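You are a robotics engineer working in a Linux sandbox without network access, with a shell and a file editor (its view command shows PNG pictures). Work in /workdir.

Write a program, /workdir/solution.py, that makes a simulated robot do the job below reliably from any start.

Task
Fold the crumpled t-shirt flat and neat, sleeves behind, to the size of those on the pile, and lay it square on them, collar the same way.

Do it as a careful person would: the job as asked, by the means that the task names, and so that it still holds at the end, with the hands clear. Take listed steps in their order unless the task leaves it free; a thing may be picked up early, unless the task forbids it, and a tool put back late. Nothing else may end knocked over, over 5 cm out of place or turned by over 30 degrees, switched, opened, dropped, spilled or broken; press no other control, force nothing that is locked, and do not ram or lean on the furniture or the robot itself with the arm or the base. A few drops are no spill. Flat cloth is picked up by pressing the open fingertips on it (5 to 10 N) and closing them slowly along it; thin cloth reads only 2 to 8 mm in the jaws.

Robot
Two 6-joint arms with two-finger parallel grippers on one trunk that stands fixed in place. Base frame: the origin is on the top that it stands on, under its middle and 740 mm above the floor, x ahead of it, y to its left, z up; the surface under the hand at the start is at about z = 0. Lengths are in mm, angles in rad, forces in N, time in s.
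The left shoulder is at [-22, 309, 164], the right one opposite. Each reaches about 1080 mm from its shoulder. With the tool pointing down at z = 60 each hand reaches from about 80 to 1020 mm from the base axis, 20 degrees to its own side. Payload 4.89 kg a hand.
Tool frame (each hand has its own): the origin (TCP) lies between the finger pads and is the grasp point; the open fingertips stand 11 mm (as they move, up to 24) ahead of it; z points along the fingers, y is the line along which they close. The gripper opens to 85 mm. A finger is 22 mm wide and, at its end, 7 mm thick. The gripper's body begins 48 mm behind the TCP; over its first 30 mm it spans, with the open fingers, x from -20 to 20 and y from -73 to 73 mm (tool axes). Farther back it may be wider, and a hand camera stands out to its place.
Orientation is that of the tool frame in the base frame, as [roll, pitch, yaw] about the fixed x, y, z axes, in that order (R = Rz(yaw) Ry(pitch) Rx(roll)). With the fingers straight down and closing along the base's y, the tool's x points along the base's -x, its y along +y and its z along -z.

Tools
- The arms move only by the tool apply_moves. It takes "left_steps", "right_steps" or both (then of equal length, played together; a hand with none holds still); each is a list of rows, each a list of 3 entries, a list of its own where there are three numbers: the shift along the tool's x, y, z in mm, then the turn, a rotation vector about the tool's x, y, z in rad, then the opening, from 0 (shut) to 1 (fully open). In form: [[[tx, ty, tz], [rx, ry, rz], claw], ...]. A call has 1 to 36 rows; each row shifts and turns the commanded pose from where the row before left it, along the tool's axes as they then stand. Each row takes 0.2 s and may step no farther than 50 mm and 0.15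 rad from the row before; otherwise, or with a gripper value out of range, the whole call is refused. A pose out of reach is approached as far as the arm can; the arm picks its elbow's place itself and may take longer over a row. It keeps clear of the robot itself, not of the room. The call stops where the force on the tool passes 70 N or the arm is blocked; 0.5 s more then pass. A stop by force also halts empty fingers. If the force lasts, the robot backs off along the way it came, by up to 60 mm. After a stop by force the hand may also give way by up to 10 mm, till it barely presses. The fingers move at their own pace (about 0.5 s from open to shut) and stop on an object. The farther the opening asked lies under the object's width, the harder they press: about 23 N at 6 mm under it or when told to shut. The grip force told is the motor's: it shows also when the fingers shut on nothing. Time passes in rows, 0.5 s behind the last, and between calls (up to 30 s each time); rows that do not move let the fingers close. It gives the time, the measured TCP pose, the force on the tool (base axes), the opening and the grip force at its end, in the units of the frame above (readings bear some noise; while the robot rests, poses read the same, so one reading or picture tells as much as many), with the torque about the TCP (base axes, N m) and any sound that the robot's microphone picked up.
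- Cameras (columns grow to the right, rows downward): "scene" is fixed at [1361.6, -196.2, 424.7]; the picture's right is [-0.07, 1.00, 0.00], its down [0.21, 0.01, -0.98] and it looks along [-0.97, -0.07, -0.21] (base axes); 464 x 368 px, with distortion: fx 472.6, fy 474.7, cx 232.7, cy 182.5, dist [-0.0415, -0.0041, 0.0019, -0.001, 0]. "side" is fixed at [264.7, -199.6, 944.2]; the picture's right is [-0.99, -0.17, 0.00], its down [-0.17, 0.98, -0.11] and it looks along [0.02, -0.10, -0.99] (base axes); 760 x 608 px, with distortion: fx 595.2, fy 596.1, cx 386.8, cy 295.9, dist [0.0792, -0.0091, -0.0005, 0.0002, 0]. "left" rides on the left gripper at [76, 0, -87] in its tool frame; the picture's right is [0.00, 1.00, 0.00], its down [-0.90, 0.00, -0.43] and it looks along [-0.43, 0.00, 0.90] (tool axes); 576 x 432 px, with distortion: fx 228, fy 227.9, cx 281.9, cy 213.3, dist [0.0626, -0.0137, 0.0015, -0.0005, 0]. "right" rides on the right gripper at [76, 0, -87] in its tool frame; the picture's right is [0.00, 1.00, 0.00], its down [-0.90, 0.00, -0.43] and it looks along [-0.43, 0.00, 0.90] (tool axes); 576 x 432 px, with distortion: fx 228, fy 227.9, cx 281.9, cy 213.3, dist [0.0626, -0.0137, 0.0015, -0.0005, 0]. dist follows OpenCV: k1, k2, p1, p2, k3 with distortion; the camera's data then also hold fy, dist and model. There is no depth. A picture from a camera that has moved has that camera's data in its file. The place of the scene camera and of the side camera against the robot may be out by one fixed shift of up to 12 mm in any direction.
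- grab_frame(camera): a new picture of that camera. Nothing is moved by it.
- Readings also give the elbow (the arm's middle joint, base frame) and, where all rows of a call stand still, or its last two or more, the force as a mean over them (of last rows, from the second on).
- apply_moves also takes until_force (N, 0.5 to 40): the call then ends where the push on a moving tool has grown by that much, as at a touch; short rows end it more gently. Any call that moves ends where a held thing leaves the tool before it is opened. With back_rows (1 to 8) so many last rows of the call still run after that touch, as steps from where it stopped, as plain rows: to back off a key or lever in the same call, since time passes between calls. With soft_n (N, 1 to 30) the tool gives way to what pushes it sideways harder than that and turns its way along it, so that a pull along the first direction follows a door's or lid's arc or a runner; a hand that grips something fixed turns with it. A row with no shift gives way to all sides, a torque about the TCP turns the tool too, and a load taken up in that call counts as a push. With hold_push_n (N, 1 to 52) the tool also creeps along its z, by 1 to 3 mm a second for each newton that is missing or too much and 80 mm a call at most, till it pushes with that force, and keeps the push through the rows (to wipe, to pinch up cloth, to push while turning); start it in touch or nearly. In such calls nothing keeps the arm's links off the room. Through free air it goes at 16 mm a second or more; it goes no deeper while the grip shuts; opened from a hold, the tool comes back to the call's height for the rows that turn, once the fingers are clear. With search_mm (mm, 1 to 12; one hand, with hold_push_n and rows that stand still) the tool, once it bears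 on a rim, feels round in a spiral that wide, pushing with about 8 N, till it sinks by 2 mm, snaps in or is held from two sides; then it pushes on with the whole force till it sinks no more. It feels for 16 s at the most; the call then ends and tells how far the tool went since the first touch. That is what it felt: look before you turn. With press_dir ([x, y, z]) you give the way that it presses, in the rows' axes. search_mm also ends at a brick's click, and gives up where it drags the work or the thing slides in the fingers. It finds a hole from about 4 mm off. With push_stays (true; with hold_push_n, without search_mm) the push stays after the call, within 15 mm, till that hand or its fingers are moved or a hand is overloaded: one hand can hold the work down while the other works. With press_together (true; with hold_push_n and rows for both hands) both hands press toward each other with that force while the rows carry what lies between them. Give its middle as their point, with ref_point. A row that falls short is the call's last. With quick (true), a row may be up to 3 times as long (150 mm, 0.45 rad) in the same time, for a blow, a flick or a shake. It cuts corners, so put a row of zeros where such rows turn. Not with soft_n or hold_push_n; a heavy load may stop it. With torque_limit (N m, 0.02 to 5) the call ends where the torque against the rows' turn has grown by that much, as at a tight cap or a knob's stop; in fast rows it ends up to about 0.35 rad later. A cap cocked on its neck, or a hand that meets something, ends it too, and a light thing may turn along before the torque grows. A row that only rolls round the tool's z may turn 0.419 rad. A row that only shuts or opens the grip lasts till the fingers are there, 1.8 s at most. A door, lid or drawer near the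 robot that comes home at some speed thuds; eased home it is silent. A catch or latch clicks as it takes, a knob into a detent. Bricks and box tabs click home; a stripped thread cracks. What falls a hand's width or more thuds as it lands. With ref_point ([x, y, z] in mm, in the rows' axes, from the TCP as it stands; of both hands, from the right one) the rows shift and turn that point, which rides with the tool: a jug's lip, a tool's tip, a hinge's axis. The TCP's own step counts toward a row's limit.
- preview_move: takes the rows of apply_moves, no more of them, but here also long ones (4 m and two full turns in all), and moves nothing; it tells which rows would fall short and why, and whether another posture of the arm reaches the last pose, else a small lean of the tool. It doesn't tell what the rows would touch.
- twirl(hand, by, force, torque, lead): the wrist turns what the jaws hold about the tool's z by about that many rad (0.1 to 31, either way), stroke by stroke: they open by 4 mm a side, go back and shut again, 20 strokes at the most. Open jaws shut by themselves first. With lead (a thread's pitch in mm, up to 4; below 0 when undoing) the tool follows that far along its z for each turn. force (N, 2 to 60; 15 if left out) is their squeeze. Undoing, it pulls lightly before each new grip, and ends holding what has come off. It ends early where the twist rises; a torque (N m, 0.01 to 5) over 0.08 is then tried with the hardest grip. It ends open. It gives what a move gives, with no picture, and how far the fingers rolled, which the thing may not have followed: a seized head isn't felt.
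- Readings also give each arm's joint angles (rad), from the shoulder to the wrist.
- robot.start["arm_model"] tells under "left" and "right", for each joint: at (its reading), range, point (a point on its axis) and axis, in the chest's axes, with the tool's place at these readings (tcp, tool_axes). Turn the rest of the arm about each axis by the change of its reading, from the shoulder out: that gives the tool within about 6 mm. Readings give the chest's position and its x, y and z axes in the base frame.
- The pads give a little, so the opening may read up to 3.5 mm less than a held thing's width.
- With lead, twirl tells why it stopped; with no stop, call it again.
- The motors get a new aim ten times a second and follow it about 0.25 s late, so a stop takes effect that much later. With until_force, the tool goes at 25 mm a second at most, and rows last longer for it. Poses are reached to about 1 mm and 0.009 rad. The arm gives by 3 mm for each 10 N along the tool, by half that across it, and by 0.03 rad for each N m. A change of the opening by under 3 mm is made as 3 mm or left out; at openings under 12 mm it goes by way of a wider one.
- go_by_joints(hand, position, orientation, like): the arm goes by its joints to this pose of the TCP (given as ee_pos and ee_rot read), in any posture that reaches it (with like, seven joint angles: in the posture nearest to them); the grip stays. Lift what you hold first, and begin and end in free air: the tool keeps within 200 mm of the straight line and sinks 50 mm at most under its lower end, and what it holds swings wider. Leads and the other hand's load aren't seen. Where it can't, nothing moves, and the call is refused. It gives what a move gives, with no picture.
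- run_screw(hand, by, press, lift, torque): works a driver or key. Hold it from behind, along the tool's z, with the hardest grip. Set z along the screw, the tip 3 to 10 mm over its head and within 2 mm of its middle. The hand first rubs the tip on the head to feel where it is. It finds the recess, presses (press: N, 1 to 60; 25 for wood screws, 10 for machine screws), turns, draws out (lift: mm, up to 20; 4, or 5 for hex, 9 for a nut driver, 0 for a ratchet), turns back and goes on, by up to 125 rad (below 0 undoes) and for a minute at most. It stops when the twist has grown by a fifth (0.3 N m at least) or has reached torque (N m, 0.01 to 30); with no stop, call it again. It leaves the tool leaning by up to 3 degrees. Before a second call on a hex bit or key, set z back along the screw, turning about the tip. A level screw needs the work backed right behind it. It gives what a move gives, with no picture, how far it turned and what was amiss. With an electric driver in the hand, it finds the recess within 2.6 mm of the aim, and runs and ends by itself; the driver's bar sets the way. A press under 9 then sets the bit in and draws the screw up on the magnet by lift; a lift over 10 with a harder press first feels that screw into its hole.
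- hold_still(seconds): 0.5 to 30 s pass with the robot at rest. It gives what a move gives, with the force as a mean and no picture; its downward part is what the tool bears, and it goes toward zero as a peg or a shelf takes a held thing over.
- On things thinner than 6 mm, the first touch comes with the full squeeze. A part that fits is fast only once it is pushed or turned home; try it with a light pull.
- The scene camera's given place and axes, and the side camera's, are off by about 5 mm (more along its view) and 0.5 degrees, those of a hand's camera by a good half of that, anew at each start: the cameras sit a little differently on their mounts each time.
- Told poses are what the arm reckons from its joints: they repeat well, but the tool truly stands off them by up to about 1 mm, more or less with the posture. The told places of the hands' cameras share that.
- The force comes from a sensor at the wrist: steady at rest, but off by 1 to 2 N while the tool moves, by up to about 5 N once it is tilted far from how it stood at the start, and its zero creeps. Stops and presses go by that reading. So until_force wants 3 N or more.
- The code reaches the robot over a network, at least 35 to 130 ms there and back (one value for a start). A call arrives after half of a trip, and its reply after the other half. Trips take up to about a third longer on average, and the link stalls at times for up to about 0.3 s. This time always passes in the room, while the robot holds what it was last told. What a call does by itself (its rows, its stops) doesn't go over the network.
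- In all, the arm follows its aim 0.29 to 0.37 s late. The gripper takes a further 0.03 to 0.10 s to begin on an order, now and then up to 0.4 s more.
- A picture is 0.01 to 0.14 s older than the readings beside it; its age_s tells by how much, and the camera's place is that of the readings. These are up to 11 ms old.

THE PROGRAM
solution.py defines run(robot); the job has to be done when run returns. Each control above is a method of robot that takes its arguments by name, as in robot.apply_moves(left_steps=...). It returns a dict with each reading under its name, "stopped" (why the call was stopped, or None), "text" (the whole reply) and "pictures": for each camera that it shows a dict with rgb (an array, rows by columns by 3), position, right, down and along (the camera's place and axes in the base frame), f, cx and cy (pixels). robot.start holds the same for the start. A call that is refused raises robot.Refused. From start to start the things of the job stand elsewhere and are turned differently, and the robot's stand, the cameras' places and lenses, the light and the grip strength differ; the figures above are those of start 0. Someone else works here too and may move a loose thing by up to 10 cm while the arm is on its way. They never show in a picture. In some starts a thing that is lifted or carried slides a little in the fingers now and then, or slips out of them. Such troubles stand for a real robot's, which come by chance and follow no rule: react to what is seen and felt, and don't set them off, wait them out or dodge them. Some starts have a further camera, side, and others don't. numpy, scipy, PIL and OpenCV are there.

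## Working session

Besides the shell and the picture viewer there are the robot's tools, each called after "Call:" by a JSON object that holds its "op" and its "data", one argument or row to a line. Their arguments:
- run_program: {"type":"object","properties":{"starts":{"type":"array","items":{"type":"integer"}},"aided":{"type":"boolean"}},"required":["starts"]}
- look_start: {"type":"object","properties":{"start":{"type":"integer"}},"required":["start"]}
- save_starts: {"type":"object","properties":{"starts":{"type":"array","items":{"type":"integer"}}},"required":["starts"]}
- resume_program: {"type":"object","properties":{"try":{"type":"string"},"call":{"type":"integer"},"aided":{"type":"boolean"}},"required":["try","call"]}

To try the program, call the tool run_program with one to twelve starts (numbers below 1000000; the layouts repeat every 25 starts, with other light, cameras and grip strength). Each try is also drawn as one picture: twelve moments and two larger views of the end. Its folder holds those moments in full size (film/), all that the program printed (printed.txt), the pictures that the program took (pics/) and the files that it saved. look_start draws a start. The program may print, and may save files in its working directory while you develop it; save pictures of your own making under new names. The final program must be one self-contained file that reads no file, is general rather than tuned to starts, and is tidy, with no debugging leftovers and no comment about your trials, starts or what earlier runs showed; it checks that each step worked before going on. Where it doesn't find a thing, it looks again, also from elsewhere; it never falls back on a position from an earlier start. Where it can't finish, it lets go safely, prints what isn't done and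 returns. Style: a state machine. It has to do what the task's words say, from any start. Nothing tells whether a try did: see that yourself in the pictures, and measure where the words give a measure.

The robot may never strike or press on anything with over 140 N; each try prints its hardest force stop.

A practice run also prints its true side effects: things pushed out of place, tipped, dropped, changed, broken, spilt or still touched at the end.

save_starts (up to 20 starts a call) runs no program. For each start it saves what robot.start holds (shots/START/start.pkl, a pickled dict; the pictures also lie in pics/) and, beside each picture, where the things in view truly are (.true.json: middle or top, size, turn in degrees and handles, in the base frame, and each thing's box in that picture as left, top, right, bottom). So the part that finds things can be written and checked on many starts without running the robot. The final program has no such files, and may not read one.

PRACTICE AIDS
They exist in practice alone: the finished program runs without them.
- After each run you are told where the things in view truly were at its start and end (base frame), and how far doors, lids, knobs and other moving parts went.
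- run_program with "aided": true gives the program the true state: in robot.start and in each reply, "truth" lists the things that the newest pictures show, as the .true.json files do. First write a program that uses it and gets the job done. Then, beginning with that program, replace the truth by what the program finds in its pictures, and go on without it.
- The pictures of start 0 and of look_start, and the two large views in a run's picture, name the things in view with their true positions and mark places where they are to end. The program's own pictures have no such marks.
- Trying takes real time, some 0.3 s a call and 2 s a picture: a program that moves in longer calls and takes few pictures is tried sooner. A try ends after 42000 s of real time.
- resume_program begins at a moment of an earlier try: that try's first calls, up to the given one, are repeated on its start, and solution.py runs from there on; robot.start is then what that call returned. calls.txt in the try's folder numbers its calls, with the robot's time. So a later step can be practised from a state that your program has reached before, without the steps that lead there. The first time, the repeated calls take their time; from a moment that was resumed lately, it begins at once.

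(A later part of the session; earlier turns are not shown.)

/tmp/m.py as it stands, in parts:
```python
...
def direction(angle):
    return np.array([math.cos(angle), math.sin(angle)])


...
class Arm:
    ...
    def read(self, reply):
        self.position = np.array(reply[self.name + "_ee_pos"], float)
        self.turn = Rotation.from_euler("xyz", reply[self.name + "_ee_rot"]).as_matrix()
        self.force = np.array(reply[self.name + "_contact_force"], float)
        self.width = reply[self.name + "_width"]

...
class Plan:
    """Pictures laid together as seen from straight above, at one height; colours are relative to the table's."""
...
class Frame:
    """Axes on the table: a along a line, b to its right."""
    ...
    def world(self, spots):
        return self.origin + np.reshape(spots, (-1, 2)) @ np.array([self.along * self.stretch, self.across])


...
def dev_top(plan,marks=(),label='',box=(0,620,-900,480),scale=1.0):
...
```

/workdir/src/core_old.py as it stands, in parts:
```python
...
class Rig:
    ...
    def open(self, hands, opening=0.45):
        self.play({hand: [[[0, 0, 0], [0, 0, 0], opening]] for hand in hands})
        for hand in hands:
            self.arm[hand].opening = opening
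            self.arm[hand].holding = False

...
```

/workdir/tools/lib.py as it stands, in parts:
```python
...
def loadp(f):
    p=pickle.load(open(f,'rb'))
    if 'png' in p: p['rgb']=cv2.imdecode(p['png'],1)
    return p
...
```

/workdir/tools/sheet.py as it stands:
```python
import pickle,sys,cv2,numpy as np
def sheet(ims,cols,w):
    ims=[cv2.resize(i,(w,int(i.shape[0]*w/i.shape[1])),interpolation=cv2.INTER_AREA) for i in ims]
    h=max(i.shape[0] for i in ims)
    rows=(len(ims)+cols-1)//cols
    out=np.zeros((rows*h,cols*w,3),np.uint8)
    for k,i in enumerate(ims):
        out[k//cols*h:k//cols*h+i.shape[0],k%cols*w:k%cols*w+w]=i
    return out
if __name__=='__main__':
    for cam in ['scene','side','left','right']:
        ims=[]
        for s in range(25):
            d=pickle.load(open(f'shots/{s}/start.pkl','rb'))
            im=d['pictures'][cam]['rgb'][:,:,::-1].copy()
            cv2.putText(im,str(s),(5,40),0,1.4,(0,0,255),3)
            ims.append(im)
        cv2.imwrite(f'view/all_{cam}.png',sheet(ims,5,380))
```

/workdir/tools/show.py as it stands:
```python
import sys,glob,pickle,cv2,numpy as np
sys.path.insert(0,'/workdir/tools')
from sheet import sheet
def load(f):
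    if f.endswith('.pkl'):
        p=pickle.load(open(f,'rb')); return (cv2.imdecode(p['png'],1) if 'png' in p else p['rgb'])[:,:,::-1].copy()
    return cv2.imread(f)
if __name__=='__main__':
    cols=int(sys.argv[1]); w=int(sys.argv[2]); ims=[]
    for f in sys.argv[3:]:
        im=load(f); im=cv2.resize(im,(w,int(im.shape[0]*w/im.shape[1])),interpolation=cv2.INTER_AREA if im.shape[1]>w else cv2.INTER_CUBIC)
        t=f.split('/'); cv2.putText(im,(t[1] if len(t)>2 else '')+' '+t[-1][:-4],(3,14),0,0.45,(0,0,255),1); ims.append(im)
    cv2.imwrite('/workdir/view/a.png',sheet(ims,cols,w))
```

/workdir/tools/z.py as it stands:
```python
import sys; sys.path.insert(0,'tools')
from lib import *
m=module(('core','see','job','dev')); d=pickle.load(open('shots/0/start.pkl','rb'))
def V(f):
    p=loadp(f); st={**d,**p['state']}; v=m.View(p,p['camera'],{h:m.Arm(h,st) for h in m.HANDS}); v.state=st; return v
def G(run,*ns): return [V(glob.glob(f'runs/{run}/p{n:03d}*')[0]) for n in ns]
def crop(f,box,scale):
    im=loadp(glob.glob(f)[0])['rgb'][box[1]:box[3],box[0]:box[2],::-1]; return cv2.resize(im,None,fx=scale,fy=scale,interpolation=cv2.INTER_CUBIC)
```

View /workdir/view/a.png

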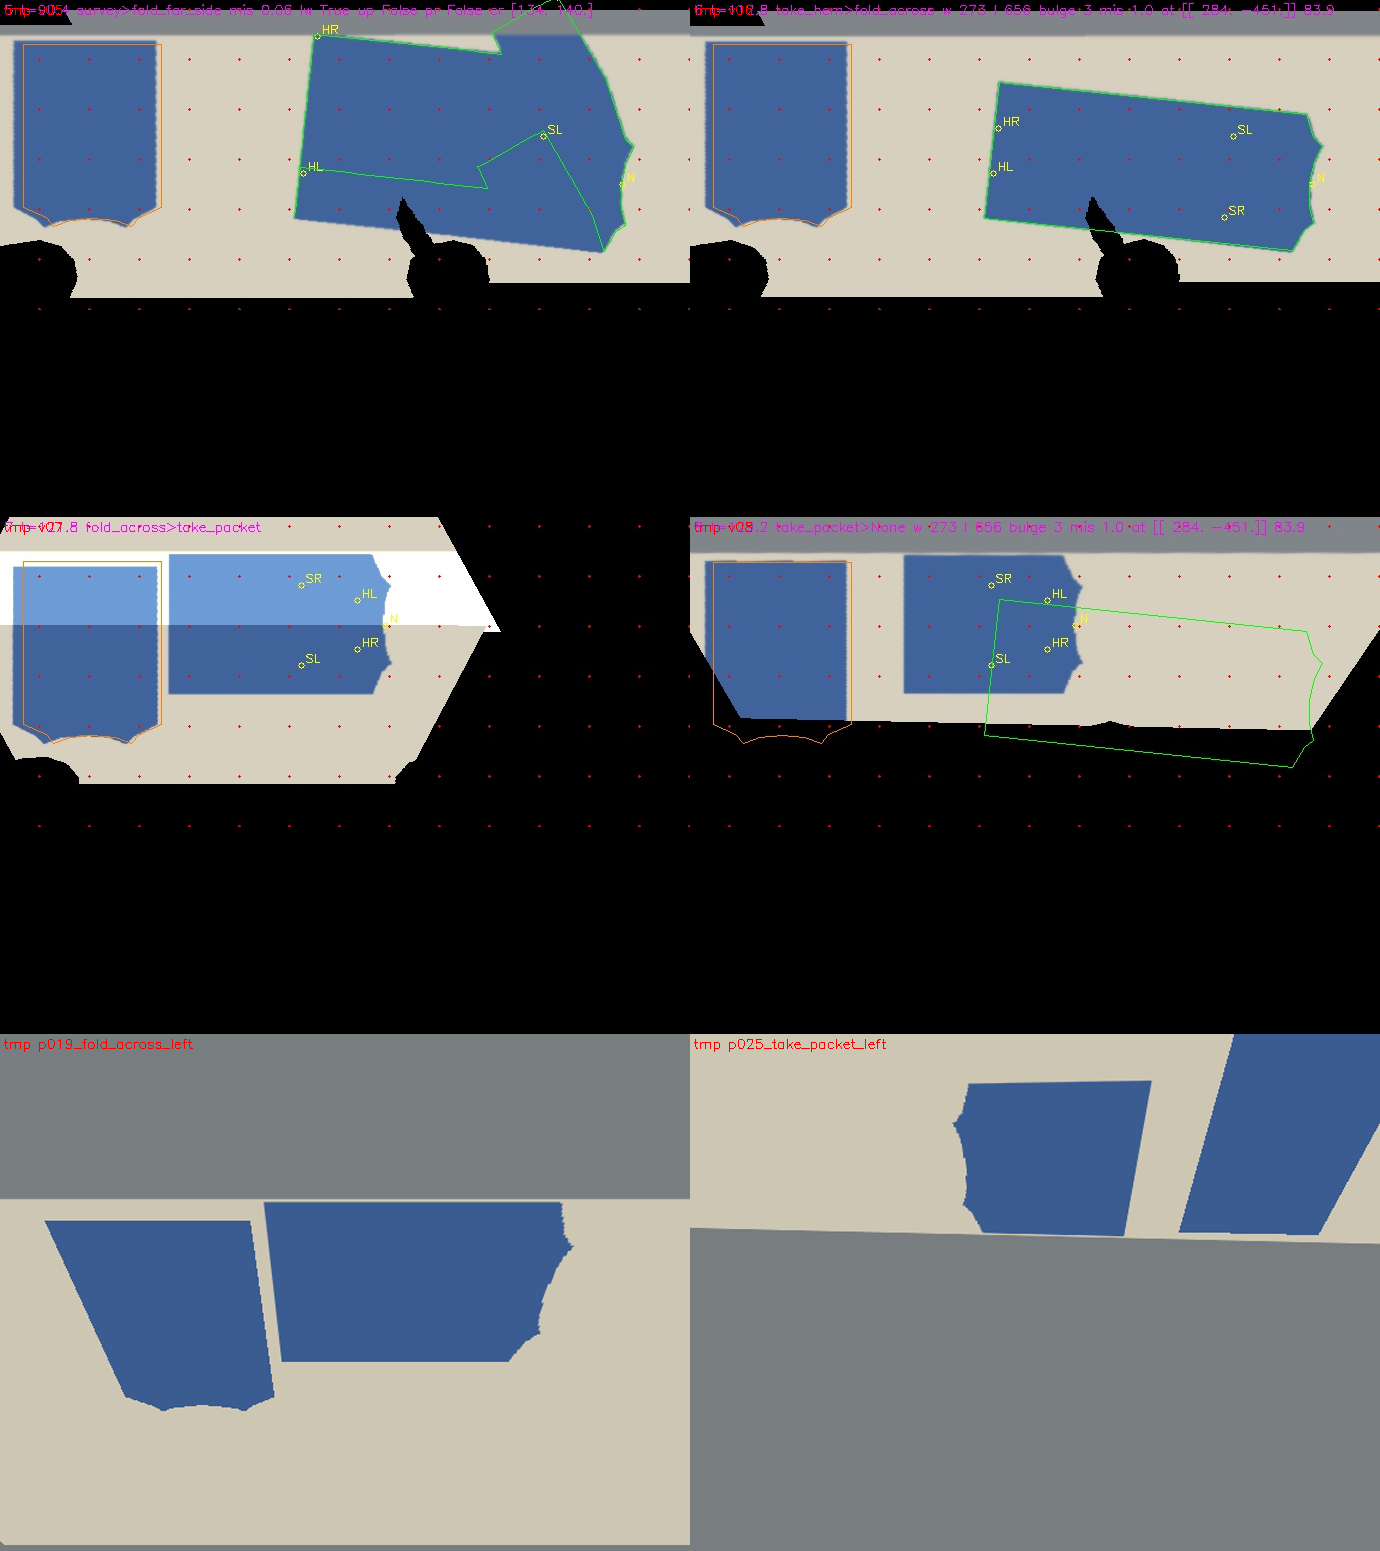

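```bash
cd /workdir; for r in 009_start12 010_start8 011_start12 012_start12 013_start12 014_start12 015_start12 017_start12 018_start12; do echo $r; ls runs/$r | grep -v "film\|calls\|solution\|printed" | tr '\n' ' '; echo; done; sed -n '/def take_shoulders/,$p' src/job_V1.py | head -150
```

```text
009_start12
log.txt p001__left.pkl p002__right.pkl p003__left.pkl p004__right.pkl p005__left.pkl p006__right.pkl p007__scene.pkl pics 
010_start8
log.txt p001__left.pkl p002__right.pkl p003__left.pkl p004__right.pkl p005__left.pkl p006__right.pkl p007__scene.pkl pics 
011_start12
log.txt p001_survey_left.pkl p002_survey_right.pkl p003_spread_scene.pkl p004_spread_right.pkl p005_survey_left.pkl p006_survey_right.pkl pics v01.jpg v02.jpg 
012_start12
log.txt p001_survey_left.pkl p002_survey_right.pkl p003_survey_left.pkl p004_survey_right.pkl p005_fold_far_side_right.pkl p006_fold_far_side_left.pkl p007_fold_far_side_scene.pkl p008_take_shoulders_left.pkl p009_take_shoulders_right.pkl p010_stack_right.pkl p011_stack_left.pkl p012_stack_scene.pkl p013_stack_right.pkl p014_stack_left.pkl p015_stack_scene.pkl p016_stack_right.pkl p017_stack_left.pkl p018_stack_scene.pkl p019_inspect_left.pkl p020_inspect_scene.pkl pics v01.jpg v02.jpg v03.jpg 
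013_start12
log.txt p001_take_shoulders_left.pkl p002_take_shoulders_right.pkl p003_stack_right.pkl p004_stack_left.pkl p005_stack_scene.pkl p006_stack_right.pkl p007_stack_left.pkl p008_stack_scene.pkl p009_stack_right.pkl p010_stack_left.pkl p011_stack_scene.pkl p012_inspect_left.pkl p013_inspect_scene.pkl p014_restack_right.pkl p015_restack_left.pkl p016_restack_scene.pkl p017_inspect_left.pkl p018_inspect_scene.pkl pics v01.jpg 
014_start12
log.txt p001_survey_left.pkl p002_survey_right.pkl p003_survey_left.pkl p004_survey_right.pkl p005_take_shoulders_left.pkl p006_take_shoulders_right.pkl p007_fold_across_left.pkl p008_fold_across_right.pkl p009_fold_across_right.pkl p010_fold_across_left.pkl p011_fold_across_scene.pkl p012_take_fold_left.pkl p013_take_fold_left.pkl pics v01.jpg v02.jpg v03.jpg v04.jpg v05.jpg 
015_start12
log.txt p001_take_fold_left.pkl p002_stack_right.pkl p003_stack_left.pkl p004_stack_scene.pkl p005_stack_right.pkl p006_stack_left.pkl p007_stack_scene.pkl p008_inspect_left.pkl p009_inspect_scene.pkl p010_inspect_right.pkl p011_inspect_left.pkl pics v01.jpg 
017_start12
log.txt p001__left.pkl p002_turn_packet_left.pkl p003_turn_packet_right.pkl p004_stack_right.pkl p005_stack_left.pkl p006_stack_scene.pkl p007_stack_right.pkl p008_stack_left.pkl p009_stack_scene.pkl p010_inspect_left.pkl p011_inspect_scene.pkl pics v01.jpg 
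018_start12
log.txt p001__left.pkl p002_turn_packet_left.pkl p003_turn_packet_right.pkl p004_stack_right.pkl p005_stack_left.pkl p006_stack_scene.pkl p007_stack_right.pkl p008_stack_left.pkl p009_stack_scene.pkl p010_stack_right.pkl p011_stack_left.pkl p012_stack_scene.pkl p013_inspect_left.pkl p014_inspect_scene.pkl pics v01.jpg 
    def take_shoulders(self):
        """Checks the long strip that the shirt now is, and pinches its two shoulders."""
        self.sight = self.see_shirt(self.views(self.LOOKOUT), 8.0)
        self.strip = strip = Packet(self.sight, collar=self.lay.crease.along)
        if not self.strip_is_neat():
            self.held = self.lay.crease.world(self.lay.held), self.lay.points
            return self.survey
        self.measure_pile()
        self.go(self.LOOKOUT)
        spots = [strip.shoulder(way, self.GRIP_IN) + [self.GRIP_DOWN, 0] for way in (1, -1)]
        near, far = strip.frame.world(spots)
        self.shoulders = Frame((near + far) / 2, (near - far)[::-1] * [-1, 1])
        self.half_span, self.below_collar = dist(near, far) / 2, float(np.mean(spots, axis=0)[0])
        if not self.pinch(dict(zip(HANDS, self.pair(self.shoulders, 0, 30)))):
            self.let_go()
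            return self.take_shoulders
        return self.stack

    def strip_is_neat(self):
        strip = self.strip
        return abs(strip.width - self.pile.width + self.TAPER) < 25 and strip.bulge < 25 and abs(strip.length - Outline.LENGTH) < 35

    def pile_side(self):
        return self.pile.frame.world([(a, self.pile.width / 2) for a in (0, self.pile.length)])[:, 1].min()

    def pair(self, frame, a, z, half_span):
        """Poses for both hands on a line across some axes, which point the way that the held cloth trails."""
        along = wrap(heading(frame.along) + QUARTER) - QUARTER
        return [arm.at([*frame.world([a, way * half_span])[0], z], along - way * QUARTER)
                for arm, way in ((self.left, 1), (self.right, -1))]

    def sweep(self, pairs, pace, **options):
        self.rig.move(dict(zip(HANDS, zip(*pairs))), pace=pace, **options)

    def see_packet(self, middle, collar):
        self.sight = self.see_shirt(self.views({"left": [middle[0] + 20, middle[1] + 30, 530], "right": [450, middle[1] - 360, 330]})[:1], 12.0)
        self.packet = Packet(self.sight, collar)

    def pressing_poses(self, frame, z):
        """Open hands on the packet's middle line: the left one near the fold, the right one over the hem."""
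        along = wrap(heading(frame.along) - 0.8) + 0.8
        return [arm.at([*frame.world([a, 0])[0], z], along + roll)
                for arm, a, roll in ((self.left, self.packet.length - 45, -math.pi), (self.right, 2 * self.packet.length - self.BOTH_HALVES + 35, 0))]

    BOTH_HALVES = 643.0

    def turn_packet(self):
        """Presses on the packet and slides it round on the table, till it lies beside the pile as the pile lies."""
        packet, half = self.packet, self.packet.length / 2
        middle, along = packet.frame.world([half, 0])[0], heading(packet.frame.along)
        goal = self.pile.frame.world([self.pile.length / 2, self.pile.width + 75])[0]
        turn = wrap(heading(self.pile.frame.along) - along)
        frames = [Frame(middle + (goal - middle) * t ** 3 - half * direction(along + turn * t), direction(along + turn * t))
                  for t in np.linspace(0, 1, 16)]
        self.sweep([self.pressing_poses(frames[0], z) for z in (170, 50, 21)], [95, 60, 15], opening=1.0)
        self.sweep([self.pressing_poses(frame, 21) for frame in frames[:1] * 3 + frames], 45, hold_push_n=4.0)
        self.see_packet(goal, -self.pile.frame.along)
        return self.take_edge

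    WIDE, EDGE_IN = 0.68, 42.0

    def edge_poses(self, frame, z, outward=0.0):
        along = heading(frame.along)
        return [arm.at([*frame.world(spot - [0, outward])[0], z], along + roll, along=frame.across)
                for arm, spot, roll in zip((self.left, self.right), self.edge_spots, (0, math.pi))]

    def take_edge(self):
        """Pinches all the layers of the packet's side that faces the pile: over the hem and at the fold."""
        packet = self.packet
        self.edge_spots = np.array([(a, packet.side(a, -1) + self.EDGE_IN) for a in (2 * packet.length - self.BOTH_HALVES + 32, packet.length - 35)])
        if not self.pinch(dict(zip(HANDS, self.edge_poses(packet.frame, 29))), 6.5, self.WIDE):
            self.let_go()
            return self.take_edge
        return self.stack

    def stack(self):
        """Lifts that side over the pile's edge, drags the packet on, and spreads the pinched cloth out again."""
        packet, pile, top = self.packet, self.pile, self.pile_top
        end = Frame(pile.frame.world([(pile.length - packet.length) / 2, 0])[0], pile.frame.along)
        drawn = 85 * self.WIDE / 2 - 5
        self.sweep([self.edge_poses(packet.frame, top + 85, 5)], 20)
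        self.hanging()
        self.sweep([self.edge_poses(end, top + 125, -230), self.edge_poses(end, top + 110, -drawn - 75),
                    self.edge_poses(end, top + 62, -drawn - 4), self.edge_poses(end, top + 40, -drawn)], [30, 30, 22, 11])
        self.hanging()
        for opening in np.linspace(0.25, self.WIDE, 3):
            self.sweep([self.edge_poses(end, top + 40 - 9 * opening, 85 * (opening - self.WIDE) / 2)] * 2, 30, opening=opening)
        self.hanging()
        return self.inspect

    def hanging(self):
        pass

    def inspect(self):
        middle = self.pile.frame.world([self.pile.length / 2, 0])[0]
        self.go({"left": [middle[0] + 20, middle[1] - 20, 530], "right": [470, -150, 330]})
        self.rig.picture("left")
        return None

    def recover(self):
        """After a slip or a stop: whatever is still held goes back on the table."""
        self.held, self.flap_on_top = None, False
        holders = [arm for arm in (self.left, self.right) if arm.holding]
        if len(holders) == 2:
            self.let_go(["left"])
        elif len(holders) == 0:
            self.let_go()
            return self.survey
        else:
            self.let_go([hand for hand in HANDS if not self.rig[hand].holding])
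        if self.right.holding:
            self.go({"left": self.ASIDE["left"]})
            return self.lay_rope
        self.go({"right": self.ASIDE["right"]})
        left = self.left
        self.rig.move({"left": [left.at([*left.pose[:2], max(left.pose[2], 420)]), left.at([400, -20, 780]), left.at([380, -330, 130])]}, pace=60)
        self.let_go()
        return self.survey
```

```bash
cd /workdir; python tools/show.py 3 464 runs/012_start12/p012* runs/012_start12/p015* runs/012_start12/p018* runs/012_start12/p016* runs/012_start12/p019* runs/012_start12/p020* runs/014_start12/p009* runs/014_start12/p011* runs/014_start12/p012* runs/013_start12/p011* runs/013_start12/p012* runs/013_start12/p017*
```

```text
(no output)
```

View /workdir/view/a.png

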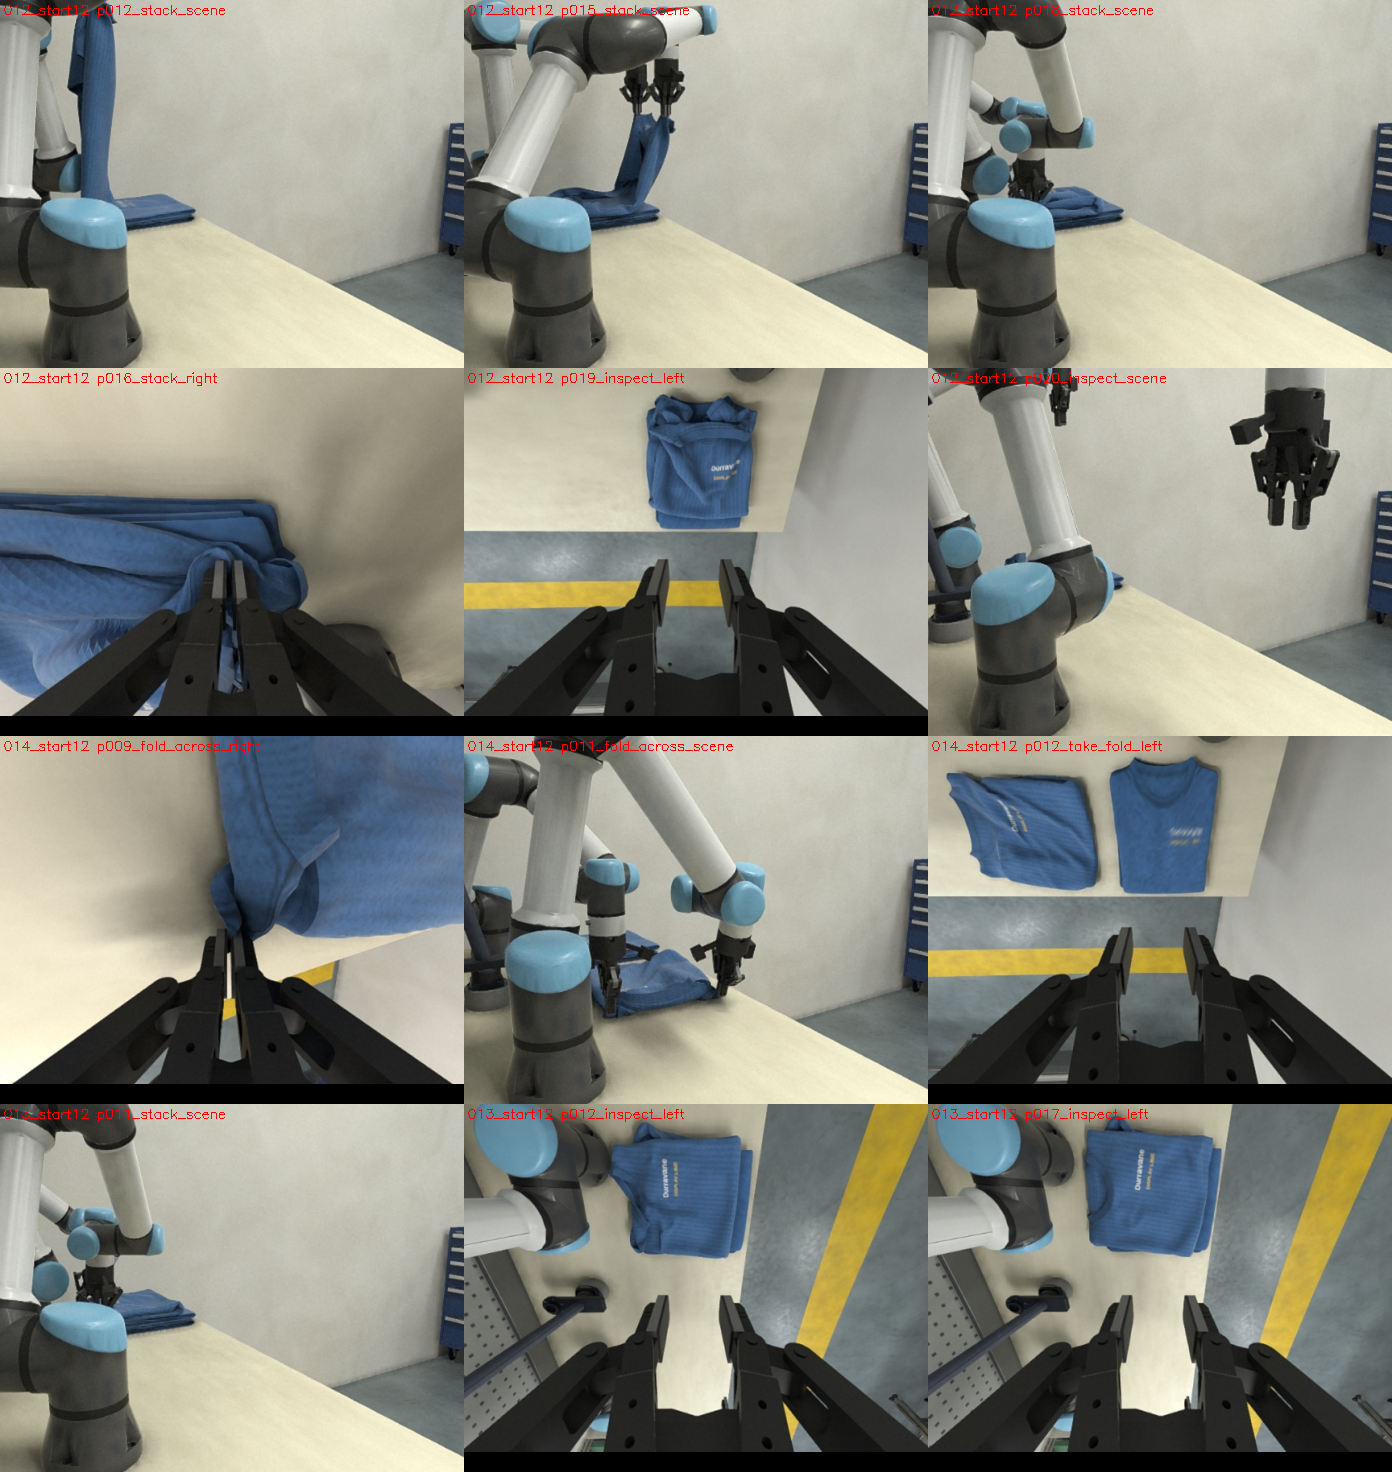

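```bash
cd /workdir; for r in 012 013 014; do echo == $r; grep -n "GRIP_IN\|GRIP_DOWN" runs/${r}_start12/solution.py | head -5; grep "take_shoulders\|stack\|fold_across" runs/${r}_start12/log.txt | cut -c1-190; done; sed -n '/def stack/,/return self.inspect/p' runs/012_start12/solution.py;  sed -n '/def stack/,/return self.inspect/p' runs/013_start12/solution.py; sed -n '/def fold_across/,/return self.take_fold/p' runs/014_start12/solution.py
```

```text
== 012
917:    GRIP_IN, GRIP_DOWN = 26.0, 18.0
927:        u = strip.width / 2 - self.GRIP_IN
928:        self.shoulder = (u, Outline.top(strip.width / 2) + self.GRIP_DOWN)
-- take_shoulders at call 18
#19 [ 1192] t=93.4 take_shoulders n=9  L[301 -81 557] w35.6 F[-0.1 0.2 -0.8] R[330 -581 558] w36.1 F[-0.1 -0.2 -0.9] 
#20 pic 8 left take_shoulders ([[360, -658, 17], [230, -645, 1], [333, -152, 5], [343, -94, 15], [242, -21, 2]], 0.53)
#21 pic 9 right take_shoulders ([[360, -658, 17], [230, -645, 1], [333, -152, 5], [343, -94, 15], [242, -21, 2]], 0.53)
#22 [ 1197] t=94.7 take_shoulders n=1  L[301 -81 557] w35.6 F[0.1 0.0 -0.8] R[330 -582 558] w36.1 F[0.0 -0.3 -1.2] 
#23 [ 1240] t=98.9 take_shoulders n=17  L[142 -66 28] w36.1 F[-0.2 -0.3 2.0] R[367 -48 30] w36.1 F[-0.3 0.8 -0.1] 
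#24 [ 1547] t=106.8 take_shoulders n=9 push L[142 -66 28] w4.0 F[0.1 -1.4 7.0] R[368 -48 28] w4.0 F[0.0 0.9 7.6] 
   3 t=106.8 take_shoulders>stack w 279 l 665 bulge 13 mis 4.5
-- stack at call 24
#25 [ 1726] t=111.9 stack n=20  L[244 405 672] w3.5 F[0.2 -0.1 -0.7] R[243 176 674] w3.5 F[-1.2 -0.7 0.4] 
#26 pic 10 right stack ([[229, 266, 50], [195, 327, 43], [230, 324, 460], [188, 217, 531], [298, 321, 610]], 0.08)
#27 pic 11 left stack ([[231, 268, 50], [195, 327, 43], [231, 323, 461], [187, 219, 531], [298, 321, 610]], 0.08)
#28 pic 12 scene stack ([[230, 266, 50], [195, 327, 43], [236, 325, 460], [187, 220, 531], [299, 321, 610]], 0.08)
#29 [ 1904] t=115.7 stack n=14  L[550 406 351] w3.5 F[-0.1 -0.3 -0.3] R[550 177 352] w3.5 F[-0.2 0.8 -0.7] 
#30 pic 13 right stack ([[204, 271, 57], [191, 336, 41], [532, 328, 140], [489, 232, 196], [594, 311, 297]], 0.32)
#31 pic 14 left stack ([[203, 271, 57], [191, 336, 41], [532, 328, 140], [493, 233, 195], [595, 311, 298]], 0.33)
#32 pic 15 scene stack ([[203, 271, 57], [191, 336, 41], [532, 329, 140], [493, 229, 194], [595, 311, 297]], 0.32)
#33 [ 2075] t=119.9 stack n=16  L[230 407 79] w3.5 F[0.1 0.5 1.0] R[230 178 80] w3.5 F[-0.4 0.2 2.6] 
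#34 pic 16 right stack ([[199, 273, 51], [190, 339, 41], [349, 305, 50], [282, 221, 54], [253, 318, 86]], 0.24)
#35 pic 17 left stack ([[199, 272, 51], [190, 339, 41], [349, 305, 50], [282, 221, 54], [253, 318, 86]], 0.24)
#36 pic 18 scene stack ([[199, 272, 51], [190, 339, 41], [349, 305, 50], [282, 221, 54], [253, 318, 86]], 0.24)
#37 [ 2155] t=121.7 stack n=1  L[230 407 80] w35.2 F[-1.4 0.7 1.7] R[230 178 79] w35.6 F[-1.3 0.3 1.0] 
== 013
917:    GRIP_IN, GRIP_DOWN = 15.0, 14.0
928:        u = strip.width / 2 - self.GRIP_IN
930:        self.shoulder = (u, Outline.top(strip.width / 2) + self.GRIP_DOWN)
-- take_shoulders at call 0
#1 pic 1 left take_shoulders ([[360, -658, 17], [230, -645, 1], [333, -152, 5], [343, -94, 15], [242, -21, 2]], 0.53)
#2 pic 2 right take_shoulders ([[360, -658, 17], [230, -645, 1], [333, -152, 5], [343, -94, 15], [242, -21, 2]], 0.53)
#3 [   26] t=98.1 take_shoulders n=17  L[132 -62 31] w35.6 F[0.2 -0.2 0.2] R[378 -41 32] w36.1 F[-0.7 0.1 -0.3] 
#4 [  258] t=105.8 take_shoulders n=9 push L[132 -63 28] w5.9 F[1.1 -0.8 6.9] R[379 -42 28] w5.9 F[-0.9 -0.1 7.4] 
   1 t=105.8 take_shoulders>stack w 278 l 664 bulge 13 mis 4.3
-- stack at call 4
#5 [  421] t=111.7 stack n=25  L[248 419 710] w3.3 F[0.2 -0.9 -1.0] R[245 161 708] w4.8 F[-0.6 -1.3 0.7] 
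#6 pic 3 right stack ([[201, 273, 79], [203, 466, 43], [171, 387, 489], [211, 160, 557], [273, 309, 666]], 0.08)
#7 pic 4 left stack ([[201, 271, 79], [208, 471, 44], [174, 382, 489], [218, 160, 556], [273, 309, 665]], 0.08)
#8 pic 5 scene stack ([[204, 268, 78], [210, 467, 43], [183, 375, 488], [214, 161, 557], [273, 309, 666]], 0.08)
#9 [  551] t=116.5 stack n=19  L[571 420 377] w3.3 F[-0.3 -0.4 -0.3] R[568 162 378] w4.4 F[-0.7 0.1 -0.3] 
#10 pic 6 right stack ([[209, 266, 47], [208, 439, 14], [495, 366, 161], [499, 168, 222], [595, 306, 338]], 0.34)
#11 pic 7 left stack ([[209, 266, 47], [208, 439, 14], [493, 367, 162], [501, 166, 222], [595, 306, 338]], 0.34)
#12 pic 8 scene stack ([[209, 266, 47], [208, 439, 14], [497, 368, 160], [499, 167, 222], [595, 306, 338]], 0.34)
#13 [  701] t=121.3 stack n=19  L[220 420 75] w3.3 F[0.2 -1.3 4.6] R[218 164 75] w5.3 F[-0.6 0.1 4.4] 
#14 pic 9 right stack ([[206, 270, 41], [209, 438, 13], [296, 391, 48], [235, 250, 54], [235, 319, 71]], 0.26)
#15 pic 10 left stack ([[206, 270, 41], [209, 438, 13], [296, 391, 48], [235, 250, 54], [235, 319, 71]], 0.26)
#16 pic 11 scene stack ([[206, 270, 41], [209, 438, 13], [296, 391, 48], [235, 250, 54], [235, 319, 71]], 0.26)
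#17 [  782] t=123.4 stack n=1  L[219 420 75] w36.1 F[-1.5 0.3 2.8] R[218 164 75] w36.1 F[-0.2 0.6 1.0] 
-- restack at call 20
#21 [  926] t=128.4 restack n=5  L[485 409 297] w35.2 F[-0.8 0.7 0.2] R[484 173 297] w36.1 F[-1.2 1.9 -1.3] 
#22 [  989] t=131.0 restack n=5  L[504 410 76] w35.2 F[-0.2 0.5 0.2] R[503 175 76] w36.1 F[-1.3 2.2 -0.4] 
#23 [ 1147] t=136.0 restack n=9 push L[498 410 62] w0.9 F[2.0 0.6 5.9] R[497 174 60] w0.0 F[2.1 2.6 6.5] 
#24 [ 1202] t=137.9 restack n=6  L[503 410 74] w44.4 F[0.0 0.4 0.5] R[503 174 73] w44.0 F[-0.8 1.7 -0.6] 
#25 [ 1476] t=145.8 restack n=9 push L[498 410 64] w2.9 F[-0.3 0.0 8.1] R[498 175 61] w1.1 F[1.4 1.5 8.2] 
#26 [ 1536] t=147.6 restack n=5  L[499 410 64] w2.9 F[-1.1 -0.1 11.5] R[503 175 72] w53.2 F[-0.8 0.8 -1.1] 
#27 [ 1660] t=151.1 restack n=9 push L[498 410 63] w2.4 F[-0.4 1.7 8.3] R[499 174 60] w0.0 F[-0.3 0.0 5.8] 
#28 pic 14 right restack ([[208, 285, 39], [224, 453, 4], [309, 403, 44], [237, 265, 56], [168, 347, 39]], 0.29)
#29 pic 15 left restack ([[208, 285, 39], [224, 453, 4], [309, 403, 44], [237, 265, 56], [168, 347, 39]], 0.29)
#30 pic 16 scene restack ([[208, 285, 39], [224, 453, 4], [309, 403, 44], [237, 265, 56], [168, 347, 39]], 0.29)
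#31 [ 1761] t=153.7 restack n=1  L[499 410 65] w35.6 F[0.3 0.6 3.3] R[499 175 62] w36.7 F[0.1 2.8 4.0] 
== 014
935:    GRIP_IN, GRIP_DOWN, RIDGE = 15.0, 14.0, 26.0
945:        self.half_span, self.rolls = strip.width / 2 - self.GRIP_IN, (-QUARTER, QUARTER)
946:        self.shoulder = Outline.top(strip.width / 2) + self.GRIP_DOWN
-- take_shoulders at call 16
#17 [  746] t=95.0 take_shoulders n=9  L[301 -81 557] w35.6 F[-0.3 -0.2 -0.5] R[331 -583 557] w35.2 F[0.1 0.9 -0.2] 
#18 pic 5 left take_shoulders ([[427, -617, 28], [228, -675, 20], [321, -165, 8], [368, -70, 13], [238, -4, 2]], 0.55)
#19 pic 6 right take_shoulders ([[427, -617, 28], [228, -675, 20], [321, -165, 8], [368, -70, 13], [238, -4, 2]], 0.55)
#20 [  774] t=99.2 take_shoulders n=16  L[126 -56 28] w35.6 F[-0.2 -0.1 1.3] R[382 -21 30] w35.6 F[0.6 0.1 0.1] 
#21 [ 1014] t=107.4 take_shoulders n=9 push L[126 -56 28] w6.8 F[0.9 -0.5 7.2] R[383 -21 29] w5.9 F[-0.1 -0.6 7.4] 
   3 t=107.4 take_shoulders>fold_across w 288 l 668 bulge 15 mis 5.2
-- fold_across at call 21
#22 [ 1103] t=112.1 fold_across n=19  L[257 138 343] w4.0 F[0.3 -0.3 -0.2] R[523 135 344] w2.0 F[-0.2 0.6 -0.6] 
#23 pic 7 left fold_across ([[445, -175, 28], [245, -201, 20], [292, 45, 148], [546, 112, 169], [373, 166, 326]], 0.31)
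#24 pic 8 right fold_across ([[445, -175, 28], [245, -201, 20], [275, 36, 151], [546, 109, 168], [373, 165, 328]], 0.31)
#25 [ 1197] t=116.1 fold_across n=15  L[216 -221 35] w4.0 F[0.0 0.3 2.9] R[481 -251 34] w2.0 F[-2.4 0.7 2.1] 
#26 pic 9 right fold_across ([[444, -175, 11], [248, -201, 5], [220, -173, 15], [464, -191, 2], [334, -216, 38]], 0.27)
#27 pic 10 left fold_across ([[444, -175, 11], [248, -201, 5], [220, -173, 15], [464, -191, 2], [334, -216, 38]], 0.27)
#28 pic 11 scene fold_across ([[444, -175, 11], [248, -201, 5], [220, -173, 15], [464, -191, 2], [334, -215, 38]], 0.27)
#29 [ 1237] t=117.5 fold_across n=1  L[216 -221 35] w36.1 F[0.1 -0.3 0.8] R[481 -251 34] w36.1 F[-1.4 0.2 0.4] 
   4 t=117.5 fold_across>take_fold hem [ 353. -198.] -96.3
   5 t=149.4 take_fold>stack w 287 l 369 bulge 12 mis 6.1
-- stack at call 41
#42 [ 1939] t=152.2 stack n=27  L[247 186 311] w2.0 F[0.1 -0.4 -0.7] R[471 103 314] w6.8 F[0.6 0.2 -0.9] STOP stopped in row 11 (left hand): the arm was blocked (upper arm on something outsi
    def stack(self):
        """Lifts the strip, sets its hem on the pile and lays the rest back over it, collar last."""
        pile, top = self.pile, self.pile_top
        along = heading(pile.frame.along)
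        start = (self.left.pose[:2] + self.right.pose[:2]) / 2
        turn = self.left.pose[3] + QUARTER
        free = Outline.LENGTH - self.shoulder[1] - 18
        tuck = Outline.LENGTH - pile.length - 10
        touch = top + 24 + free + 5

        def over(a):
            return pile.frame.world([a, 0])[0]

        def play(stops, pace):
            self.rig.move(dict(zip(HANDS, zip(*stops))), pace=pace)

        play([self.pair(start + [40, 0], 150, turn), self.pair(start + [90, 20], 380, turn - 0.15),
              self.pair([350, 70], touch + 10, (turn + along) / 2), self.pair(over(pile.length - tuck + 5), touch + 22, along)], [45, 60, 60, 40])
        self.hanging()
        end = self.shoulder[1] + 12
        radius = pile.length - end
        play([self.pair(over(pile.length - tuck + 20), touch - 8, along), self.pair(over(pile.length + 25), touch - tuck - 12, along)], [25, 35])
        self.hanging()
        play([self.pair(over(pile.length - radius * math.sin(t) * (1 - 0.1 * math.sin(2 * t))), top + 42 + radius * math.cos(t) * (1 - 0.1 * math.sin(2 * t)), along,
                        (np.array(self.END_LEAN) * t / QUARTER, (0, 0.2 * t / QUARTER)))
              for t in np.linspace(0, QUARTER, 7)[1:]], 35)
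        self.let_go()
        return self.inspect
    def stack(self):
        """Lifts the strip, sets its hem on the pile and lays the rest back over it, collar last."""
        length, along = self.pile.length, heading(self.pile.frame.along)
        start, turn = (self.left.pose[:2] + self.right.pose[:2]) / 2, self.left.pose[3] + QUARTER
        hang = Outline.LENGTH - self.shoulder[1] + 35
        tuck = Outline.LENGTH - length - 20
        hem = length - tuck
        first = self.pair(start + [40, 0], 150, turn)
        self.half_span += 4
        self.sweep([first, self.pair(start + [90, 20], 380, turn - 0.15),
                    self.pair([370, 70], self.pile_top + hang + 30, (turn + along) / 2), self.over_pile(hem, hang + 30)], [45, 60, 50, 30])
        self.hanging()
        self.sweep([self.over_pile(hem + 5, hang - 10), self.over_pile(hem + 50, hang - 45), self.over_pile(length + 45, hang - tuck - 25)], [20, 20, 30])
        self.hanging()
        radius = length - self.shoulder[1] - 4
        arc = [(t, radius * (1 - 0.08 * math.sin(2 * t))) for t in np.linspace(0, QUARTER, 7)[1:]]
        self.sweep([self.over_pile(length - r * math.sin(t), 38 + r * math.cos(t), (0, 0.2 * t / QUARTER)) for t, r in arc], 35)
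        self.let_go()
        return self.inspect
    def fold_across(self):
        """Draws the strip to the middle of the table, its hem trailing, and lays the upper half back over the lower."""
        turn = Frame((self.edge - 160, self.pile_side() - 15), (0, -1))
        first = self.pair(self.strip.frame, self.shoulder - 25, 130)
        self.half_span += 4
        self.sweep([first, self.pair(Frame(turn.origin + [25, 0], turn.along), 110, 400), self.pair(turn, 0, 445), self.pair(turn, 0, 345)], [35, 48, 30, 35])
        self.sight = self.see_shirt([self.rig.picture(hand) for hand in HANDS], 6.0)
        hem = self.sight.end(turn)
        axis = Frame(hem, hem - turn.origin)
        end = 2 * self.pile.length - (Outline.LENGTH - self.LOOP) - self.shoulder - 8
        radius = self.pile.length - self.shoulder
        self.sweep([self.pair(axis, end - radius + r * math.sin(t), 37 + r * math.cos(t), [(0, 0), (0, 0.2 * t)])
                    for t, r in ((t, radius * (1 - 0.08 * math.sin(2 * t))) for t in np.linspace(0, QUARTER, 7)[1:])], 40)
        self.hanging()
        self.let_go()
        self.hem = axis
        return self.take_fold
```

```bash
cd /workdir; python - <<'EOF'
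import sys,glob,json; sys.path.insert(0,'tools')
from lib import *
for t in json.load(open('shots/0/pics/000_side.true.json'))['things']: print({k:v for k,v in t.items() if k!='box'})
for f in ['runs/014_start12/p012*','runs/014_start12/p005*','runs/018_start12/p013*','runs/013_start12/p012*']:
    p=loadp(glob.glob(f)[0])
    for t in p['state']['truth']:
        if 'shirt' in t.get('name',''): print(f,{k:v for k,v in t.items() if k!='box'})
EOF
cat runs/018_start12/printed.txt | tail -20; grep "packet\|take_fold>" runs/01[478]_start12/log.txt | grep -v "#" | cut -c1-200
```

```text
{'name': 'blue work t-shirt', 'centre': [309.0, -197.0, 16.0], 'corners': [[504.0, -195.0, 24.0], [330.0, 41.0, 23.0], [157.0, -327.0, 41.0], [392.0, -402.0, 30.0]], 'top_z': 62.0, 'own_corners': [[358.0, -182.0, 36.0], [266.0, -102.0, 38.0], [250.0, -196.0, 35.0], [386.0, -224.0, 43.0]], 'lies_open': 0.3, 'neck': [216.0, -293.0, 35.0]}
{'name': 'folded blue t-shirt', 'centre': [347.0, 294.0, 29.0], 'size': [286.0, 372.0, 20.0], 'yaw': 91.0, 'tilt': 0, 'foot_top_z': [20.0, 39.0]}
runs/014_start12/p012* {'name': 'blue work t-shirt', 'centre': [357.0, -87.0, 16.0], 'corners': [[476.0, -261.0, 9.0], [499.0, 69.0, 20.0], [215.0, 66.0, 12.0], [206.0, -251.0, 23.0]], 'top_z': 55.0, 'own_corners': [[442.0, -172.0, 12.0], [253.0, -196.0, 10.0], [224.0, -167.0, 18.0], [462.0, -188.0, 3.0]], 'lies_open': 0.3, 'neck': [330.0, -278.0, 2.0]}
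runs/014_start12/p005* {'name': 'blue work t-shirt', 'centre': [299.0, -298.0, 8.0], 'corners': [[460.0, -621.0, 20.0], [385.0, 3.0, 3.0], [119.0, -27.0, 2.0], [202.0, -679.0, 14.0]], 'top_z': 37.0, 'own_corners': [[427.0, -617.0, 28.0], [228.0, -675.0, 20.0], [321.0, -165.0, 8.0], [368.0, -70.0, 13.0]], 'lies_open': 0.55, 'neck': [238.0, -4.0, 2.0]}
runs/018_start12/p013* {'name': 'blue work t-shirt', 'centre': [365.0, 296.0, 55.0], 'corners': [[520.0, 412.0, 45.0], [213.0, 469.0, 52.0], [205.0, 150.0, 39.0], [508.0, 153.0, 60.0]], 'top_z': 102.0, 'own_corners': [[284.0, 174.0, 53.0], [249.0, 423.0, 57.0], [289.0, 441.0, 52.0], [277.0, 148.0, 46.0]], 'lies_open': 0.3, 'neck': [185.0, 332.0, 41.0]}
runs/013_start12/p012* {'name': 'blue work t-shirt', 'centre': [328.0, 309.0, 52.0], 'corners': [[480.0, 455.0, 45.0], [164.0, 438.0, 47.0], [184.0, 184.0, 74.0], [476.0, 153.0, 58.0]], 'top_z': 92.0, 'own_corners': [[206.0, 270.0, 41.0], [214.0, 438.0, 8.0], [298.0, 390.0, 47.0], [236.0, 251.0, 57.0]], 'lies_open': 0.28, 'neck': [193.0, 318.0, 67.0]}
runs/014_start12/log.txt:   5 t=149.4 take_fold>stack w 287 l 369 bulge 12 mis 6.1
runs/017_start12/log.txt:packet 287.0762797769106 368.5738752379058 [ 341.70502942 -284.634306  ] [0.06115825 0.99812808]
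runs/017_start12/log.txt:-- turn_packet at call 1
runs/017_start12/log.txt:   1 t=139.3 turn_packet>take_edge w 289 l 365 bulge 10 mis 5.3 at [[341. -63.]] 10.3
runs/018_start12/log.txt:packet 287.08391023690655 368.5926470448268 [ 341.6678538  -284.64902545] [0.06101054 0.99813712]
runs/018_start12/log.txt:-- turn_packet at call 1
runs/018_start12/log.txt:   1 t=138.8 turn_packet>take_edge w 286 l 373 bulge 10 mis 5.0 at [[339. -63.]] 2.5
```

```bash
cd /workdir; python - <<'EOF'
import json,glob
for n in range(25):
    out=set()
    for f in glob.glob(f'shots/{n}/pics/*.true.json'):
        for t in json.load(open(f))['things']:
            if 'folded' in t['name']: out.add((t['name'],tuple(t['centre']),tuple(t['size']),t['yaw'],tuple(t.get('foot_top_z',()))))
    print(n,sorted(out))
print(json.load(open('shots/0/pics/000_side.true.json')).keys())
for f in glob.glob('shots/0/pics/*.true.json'):
    print(f,[(t['name'],t.get('centre'),t.get('size')) for t in json.load(open(f))['things']])
EOF
cat runs/016_start24/printed.txt | head -30; cat runs/016_start24/calls.txt | tail -3
```

```text
0 [('folded blue t-shirt', (347.0, 294.0, 29.0), (286.0, 372.0, 20.0), 91.0, (20.0, 39.0))]
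1 []
2 [('folded blue t-shirt', (329.0, 289.0, 9.0), (286.0, 372.0, 20.0), 89.0, (-4.0, 22.0)), ('folded blue t-shirt', (347.0, 294.0, 29.0), (286.0, 372.0, 20.0), 91.0, (20.0, 39.0))]
3 []
4 []
5 []
6 [('folded blue t-shirt', (329.0, 289.0, 9.0), (286.0, 372.0, 20.0), 89.0, (-4.0, 22.0)), ('folded blue t-shirt', (346.0, 294.0, 29.0), (286.0, 372.0, 20.0), 91.0, (20.0, 39.0))]
7 []
8 [('folded blue t-shirt', (329.0, 289.0, 9.0), (286.0, 372.0, 20.0), 89.0, (-4.0, 22.0)), ('folded blue t-shirt', (347.0, 294.0, 29.0), (286.0, 372.0, 20.0), 91.0, (20.0, 39.0))]
9 [('folded blue t-shirt', (346.0, 244.0, 29.0), (286.0, 372.0, 20.0), 91.0, (20.0, 39.0))]
10 [('folded blue t-shirt', (329.0, 289.0, 9.0), (286.0, 372.0, 20.0), 89.0, (-4.0, 22.0)), ('folded blue t-shirt', (347.0, 294.0, 29.0), (286.0, 372.0, 20.0), 91.0, (20.0, 39.0))]
11 [('folded blue t-shirt', (347.0, 294.0, 29.0), (286.0, 372.0, 20.0), 91.0, (20.0, 39.0))]
12 []
13 []
14 [('folded blue t-shirt', (329.0, 289.0, 9.0), (286.0, 372.0, 20.0), 89.0, (-4.0, 22.0)), ('folded blue t-shirt', (347.0, 294.0, 29.0), (286.0, 372.0, 20.0), 91.0, (20.0, 39.0))]
15 [('folded blue t-shirt', (329.0, 289.0, 9.0), (286.0, 372.0, 20.0), 89.0, (-4.0, 22.0)), ('folded blue t-shirt', (347.0, 294.0, 29.0), (286.0, 372.0, 20.0), 91.0, (20.0, 39.0))]
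16 [('folded blue t-shirt', (329.0, 289.0, 9.0), (286.0, 372.0, 20.0), 89.0, (-4.0, 22.0)), ('folded blue t-shirt', (346.0, 294.0, 29.0), (286.0, 372.0, 20.0), 91.0, (20.0, 39.0))]
17 [('folded blue t-shirt', (346.0, 294.0, 29.0), (286.0, 372.0, 20.0), 91.0, (20.0, 39.0))]
18 [('folded blue t-shirt', (347.0, 294.0, 29.0), (286.0, 372.0, 20.0), 91.0, (20.0, 39.0))]
19 []
20 [('folded blue t-shirt', (329.0, 239.0, 9.0), (286.0, 372.0, 20.0), 89.0, (-4.0, 22.0)), ('folded blue t-shirt', (347.0, 244.0, 29.0), (286.0, 372.0, 20.0), 91.0, (20.0, 39.0))]
21 []
22 []
23 [('folded blue t-shirt', (346.0, 294.0, 29.0), (286.0, 372.0, 20.0), 91.0, (20.0, 39.0))]
24 []
dict_keys(['time_s', 'things'])
shots/0/pics/000_side.true.json [('blue work t-shirt', [309.0, -197.0, 16.0], None), ('folded blue t-shirt', [347.0, 294.0, 29.0], [286.0, 372.0, 20.0])]
shots/0/pics/000_scene.true.json [('blue work t-shirt', [309.0, -197.0, 16.0], None), ('folded blue t-shirt', [347.0, 294.0, 29.0], [286.0, 372.0, 20.0])]
shots/0/pics/000_right.true.json [('blue work t-shirt', [309.0, -197.0, 16.0], None), ('folded blue t-shirt', [347.0, 294.0, 29.0], [286.0, 372.0, 20.0])]
shots/0/pics/000_left.true.json [('blue work t-shirt', [309.0, -197.0, 16.0], None), ('folded blue t-shirt', [347.0, 294.0, 29.0], [286.0, 372.0, 20.0])]
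80 185.2 s grab_frame
81 185.3 s grab_frame
82 185.4 s grab_frame
```

```bash
cd /workdir; cat > /tmp/t.py <<'EOF'
exec(open('tools/z.py').read())
ims=[]
for run in ('016_start13','016_start14','016_start20'):
    v=G(run,3)[0]
    t=[t for t in v.state['truth'] if 'folded' in t['name']]
    print(t)
    p=m.Plan([v],30.0); mk=[]
    for q in t:
        fr=m.Frame(q['centre'][:2],m.direction(np.radians(q['yaw']-90))); w,l=q['size'][:2]
        mk.append((fr.world([(-l/2,-w/2),(l/2,-w/2),(l/2,w/2),(-l/2,w/2)]),(0,255,0)))
    y=int(t[0]['centre'][1])
    ims.append(cv2.resize(m.dev_top(p,mk,run,box=(120,580,y//2*2-190,y//2*2+190)),None,fx=2.5,fy=2.5,interpolation=cv2.INTER_CUBIC))
cv2.imwrite('view/a.png',np.hstack(ims))
EOF
python /tmp/t.py
```

```text
[]Traceback (most recent call last):
  File "/tmp/t.py", line 11, in <module>
    y=int(t[0]['centre'][1])
          ~^^^
IndexError: list index out of range
```

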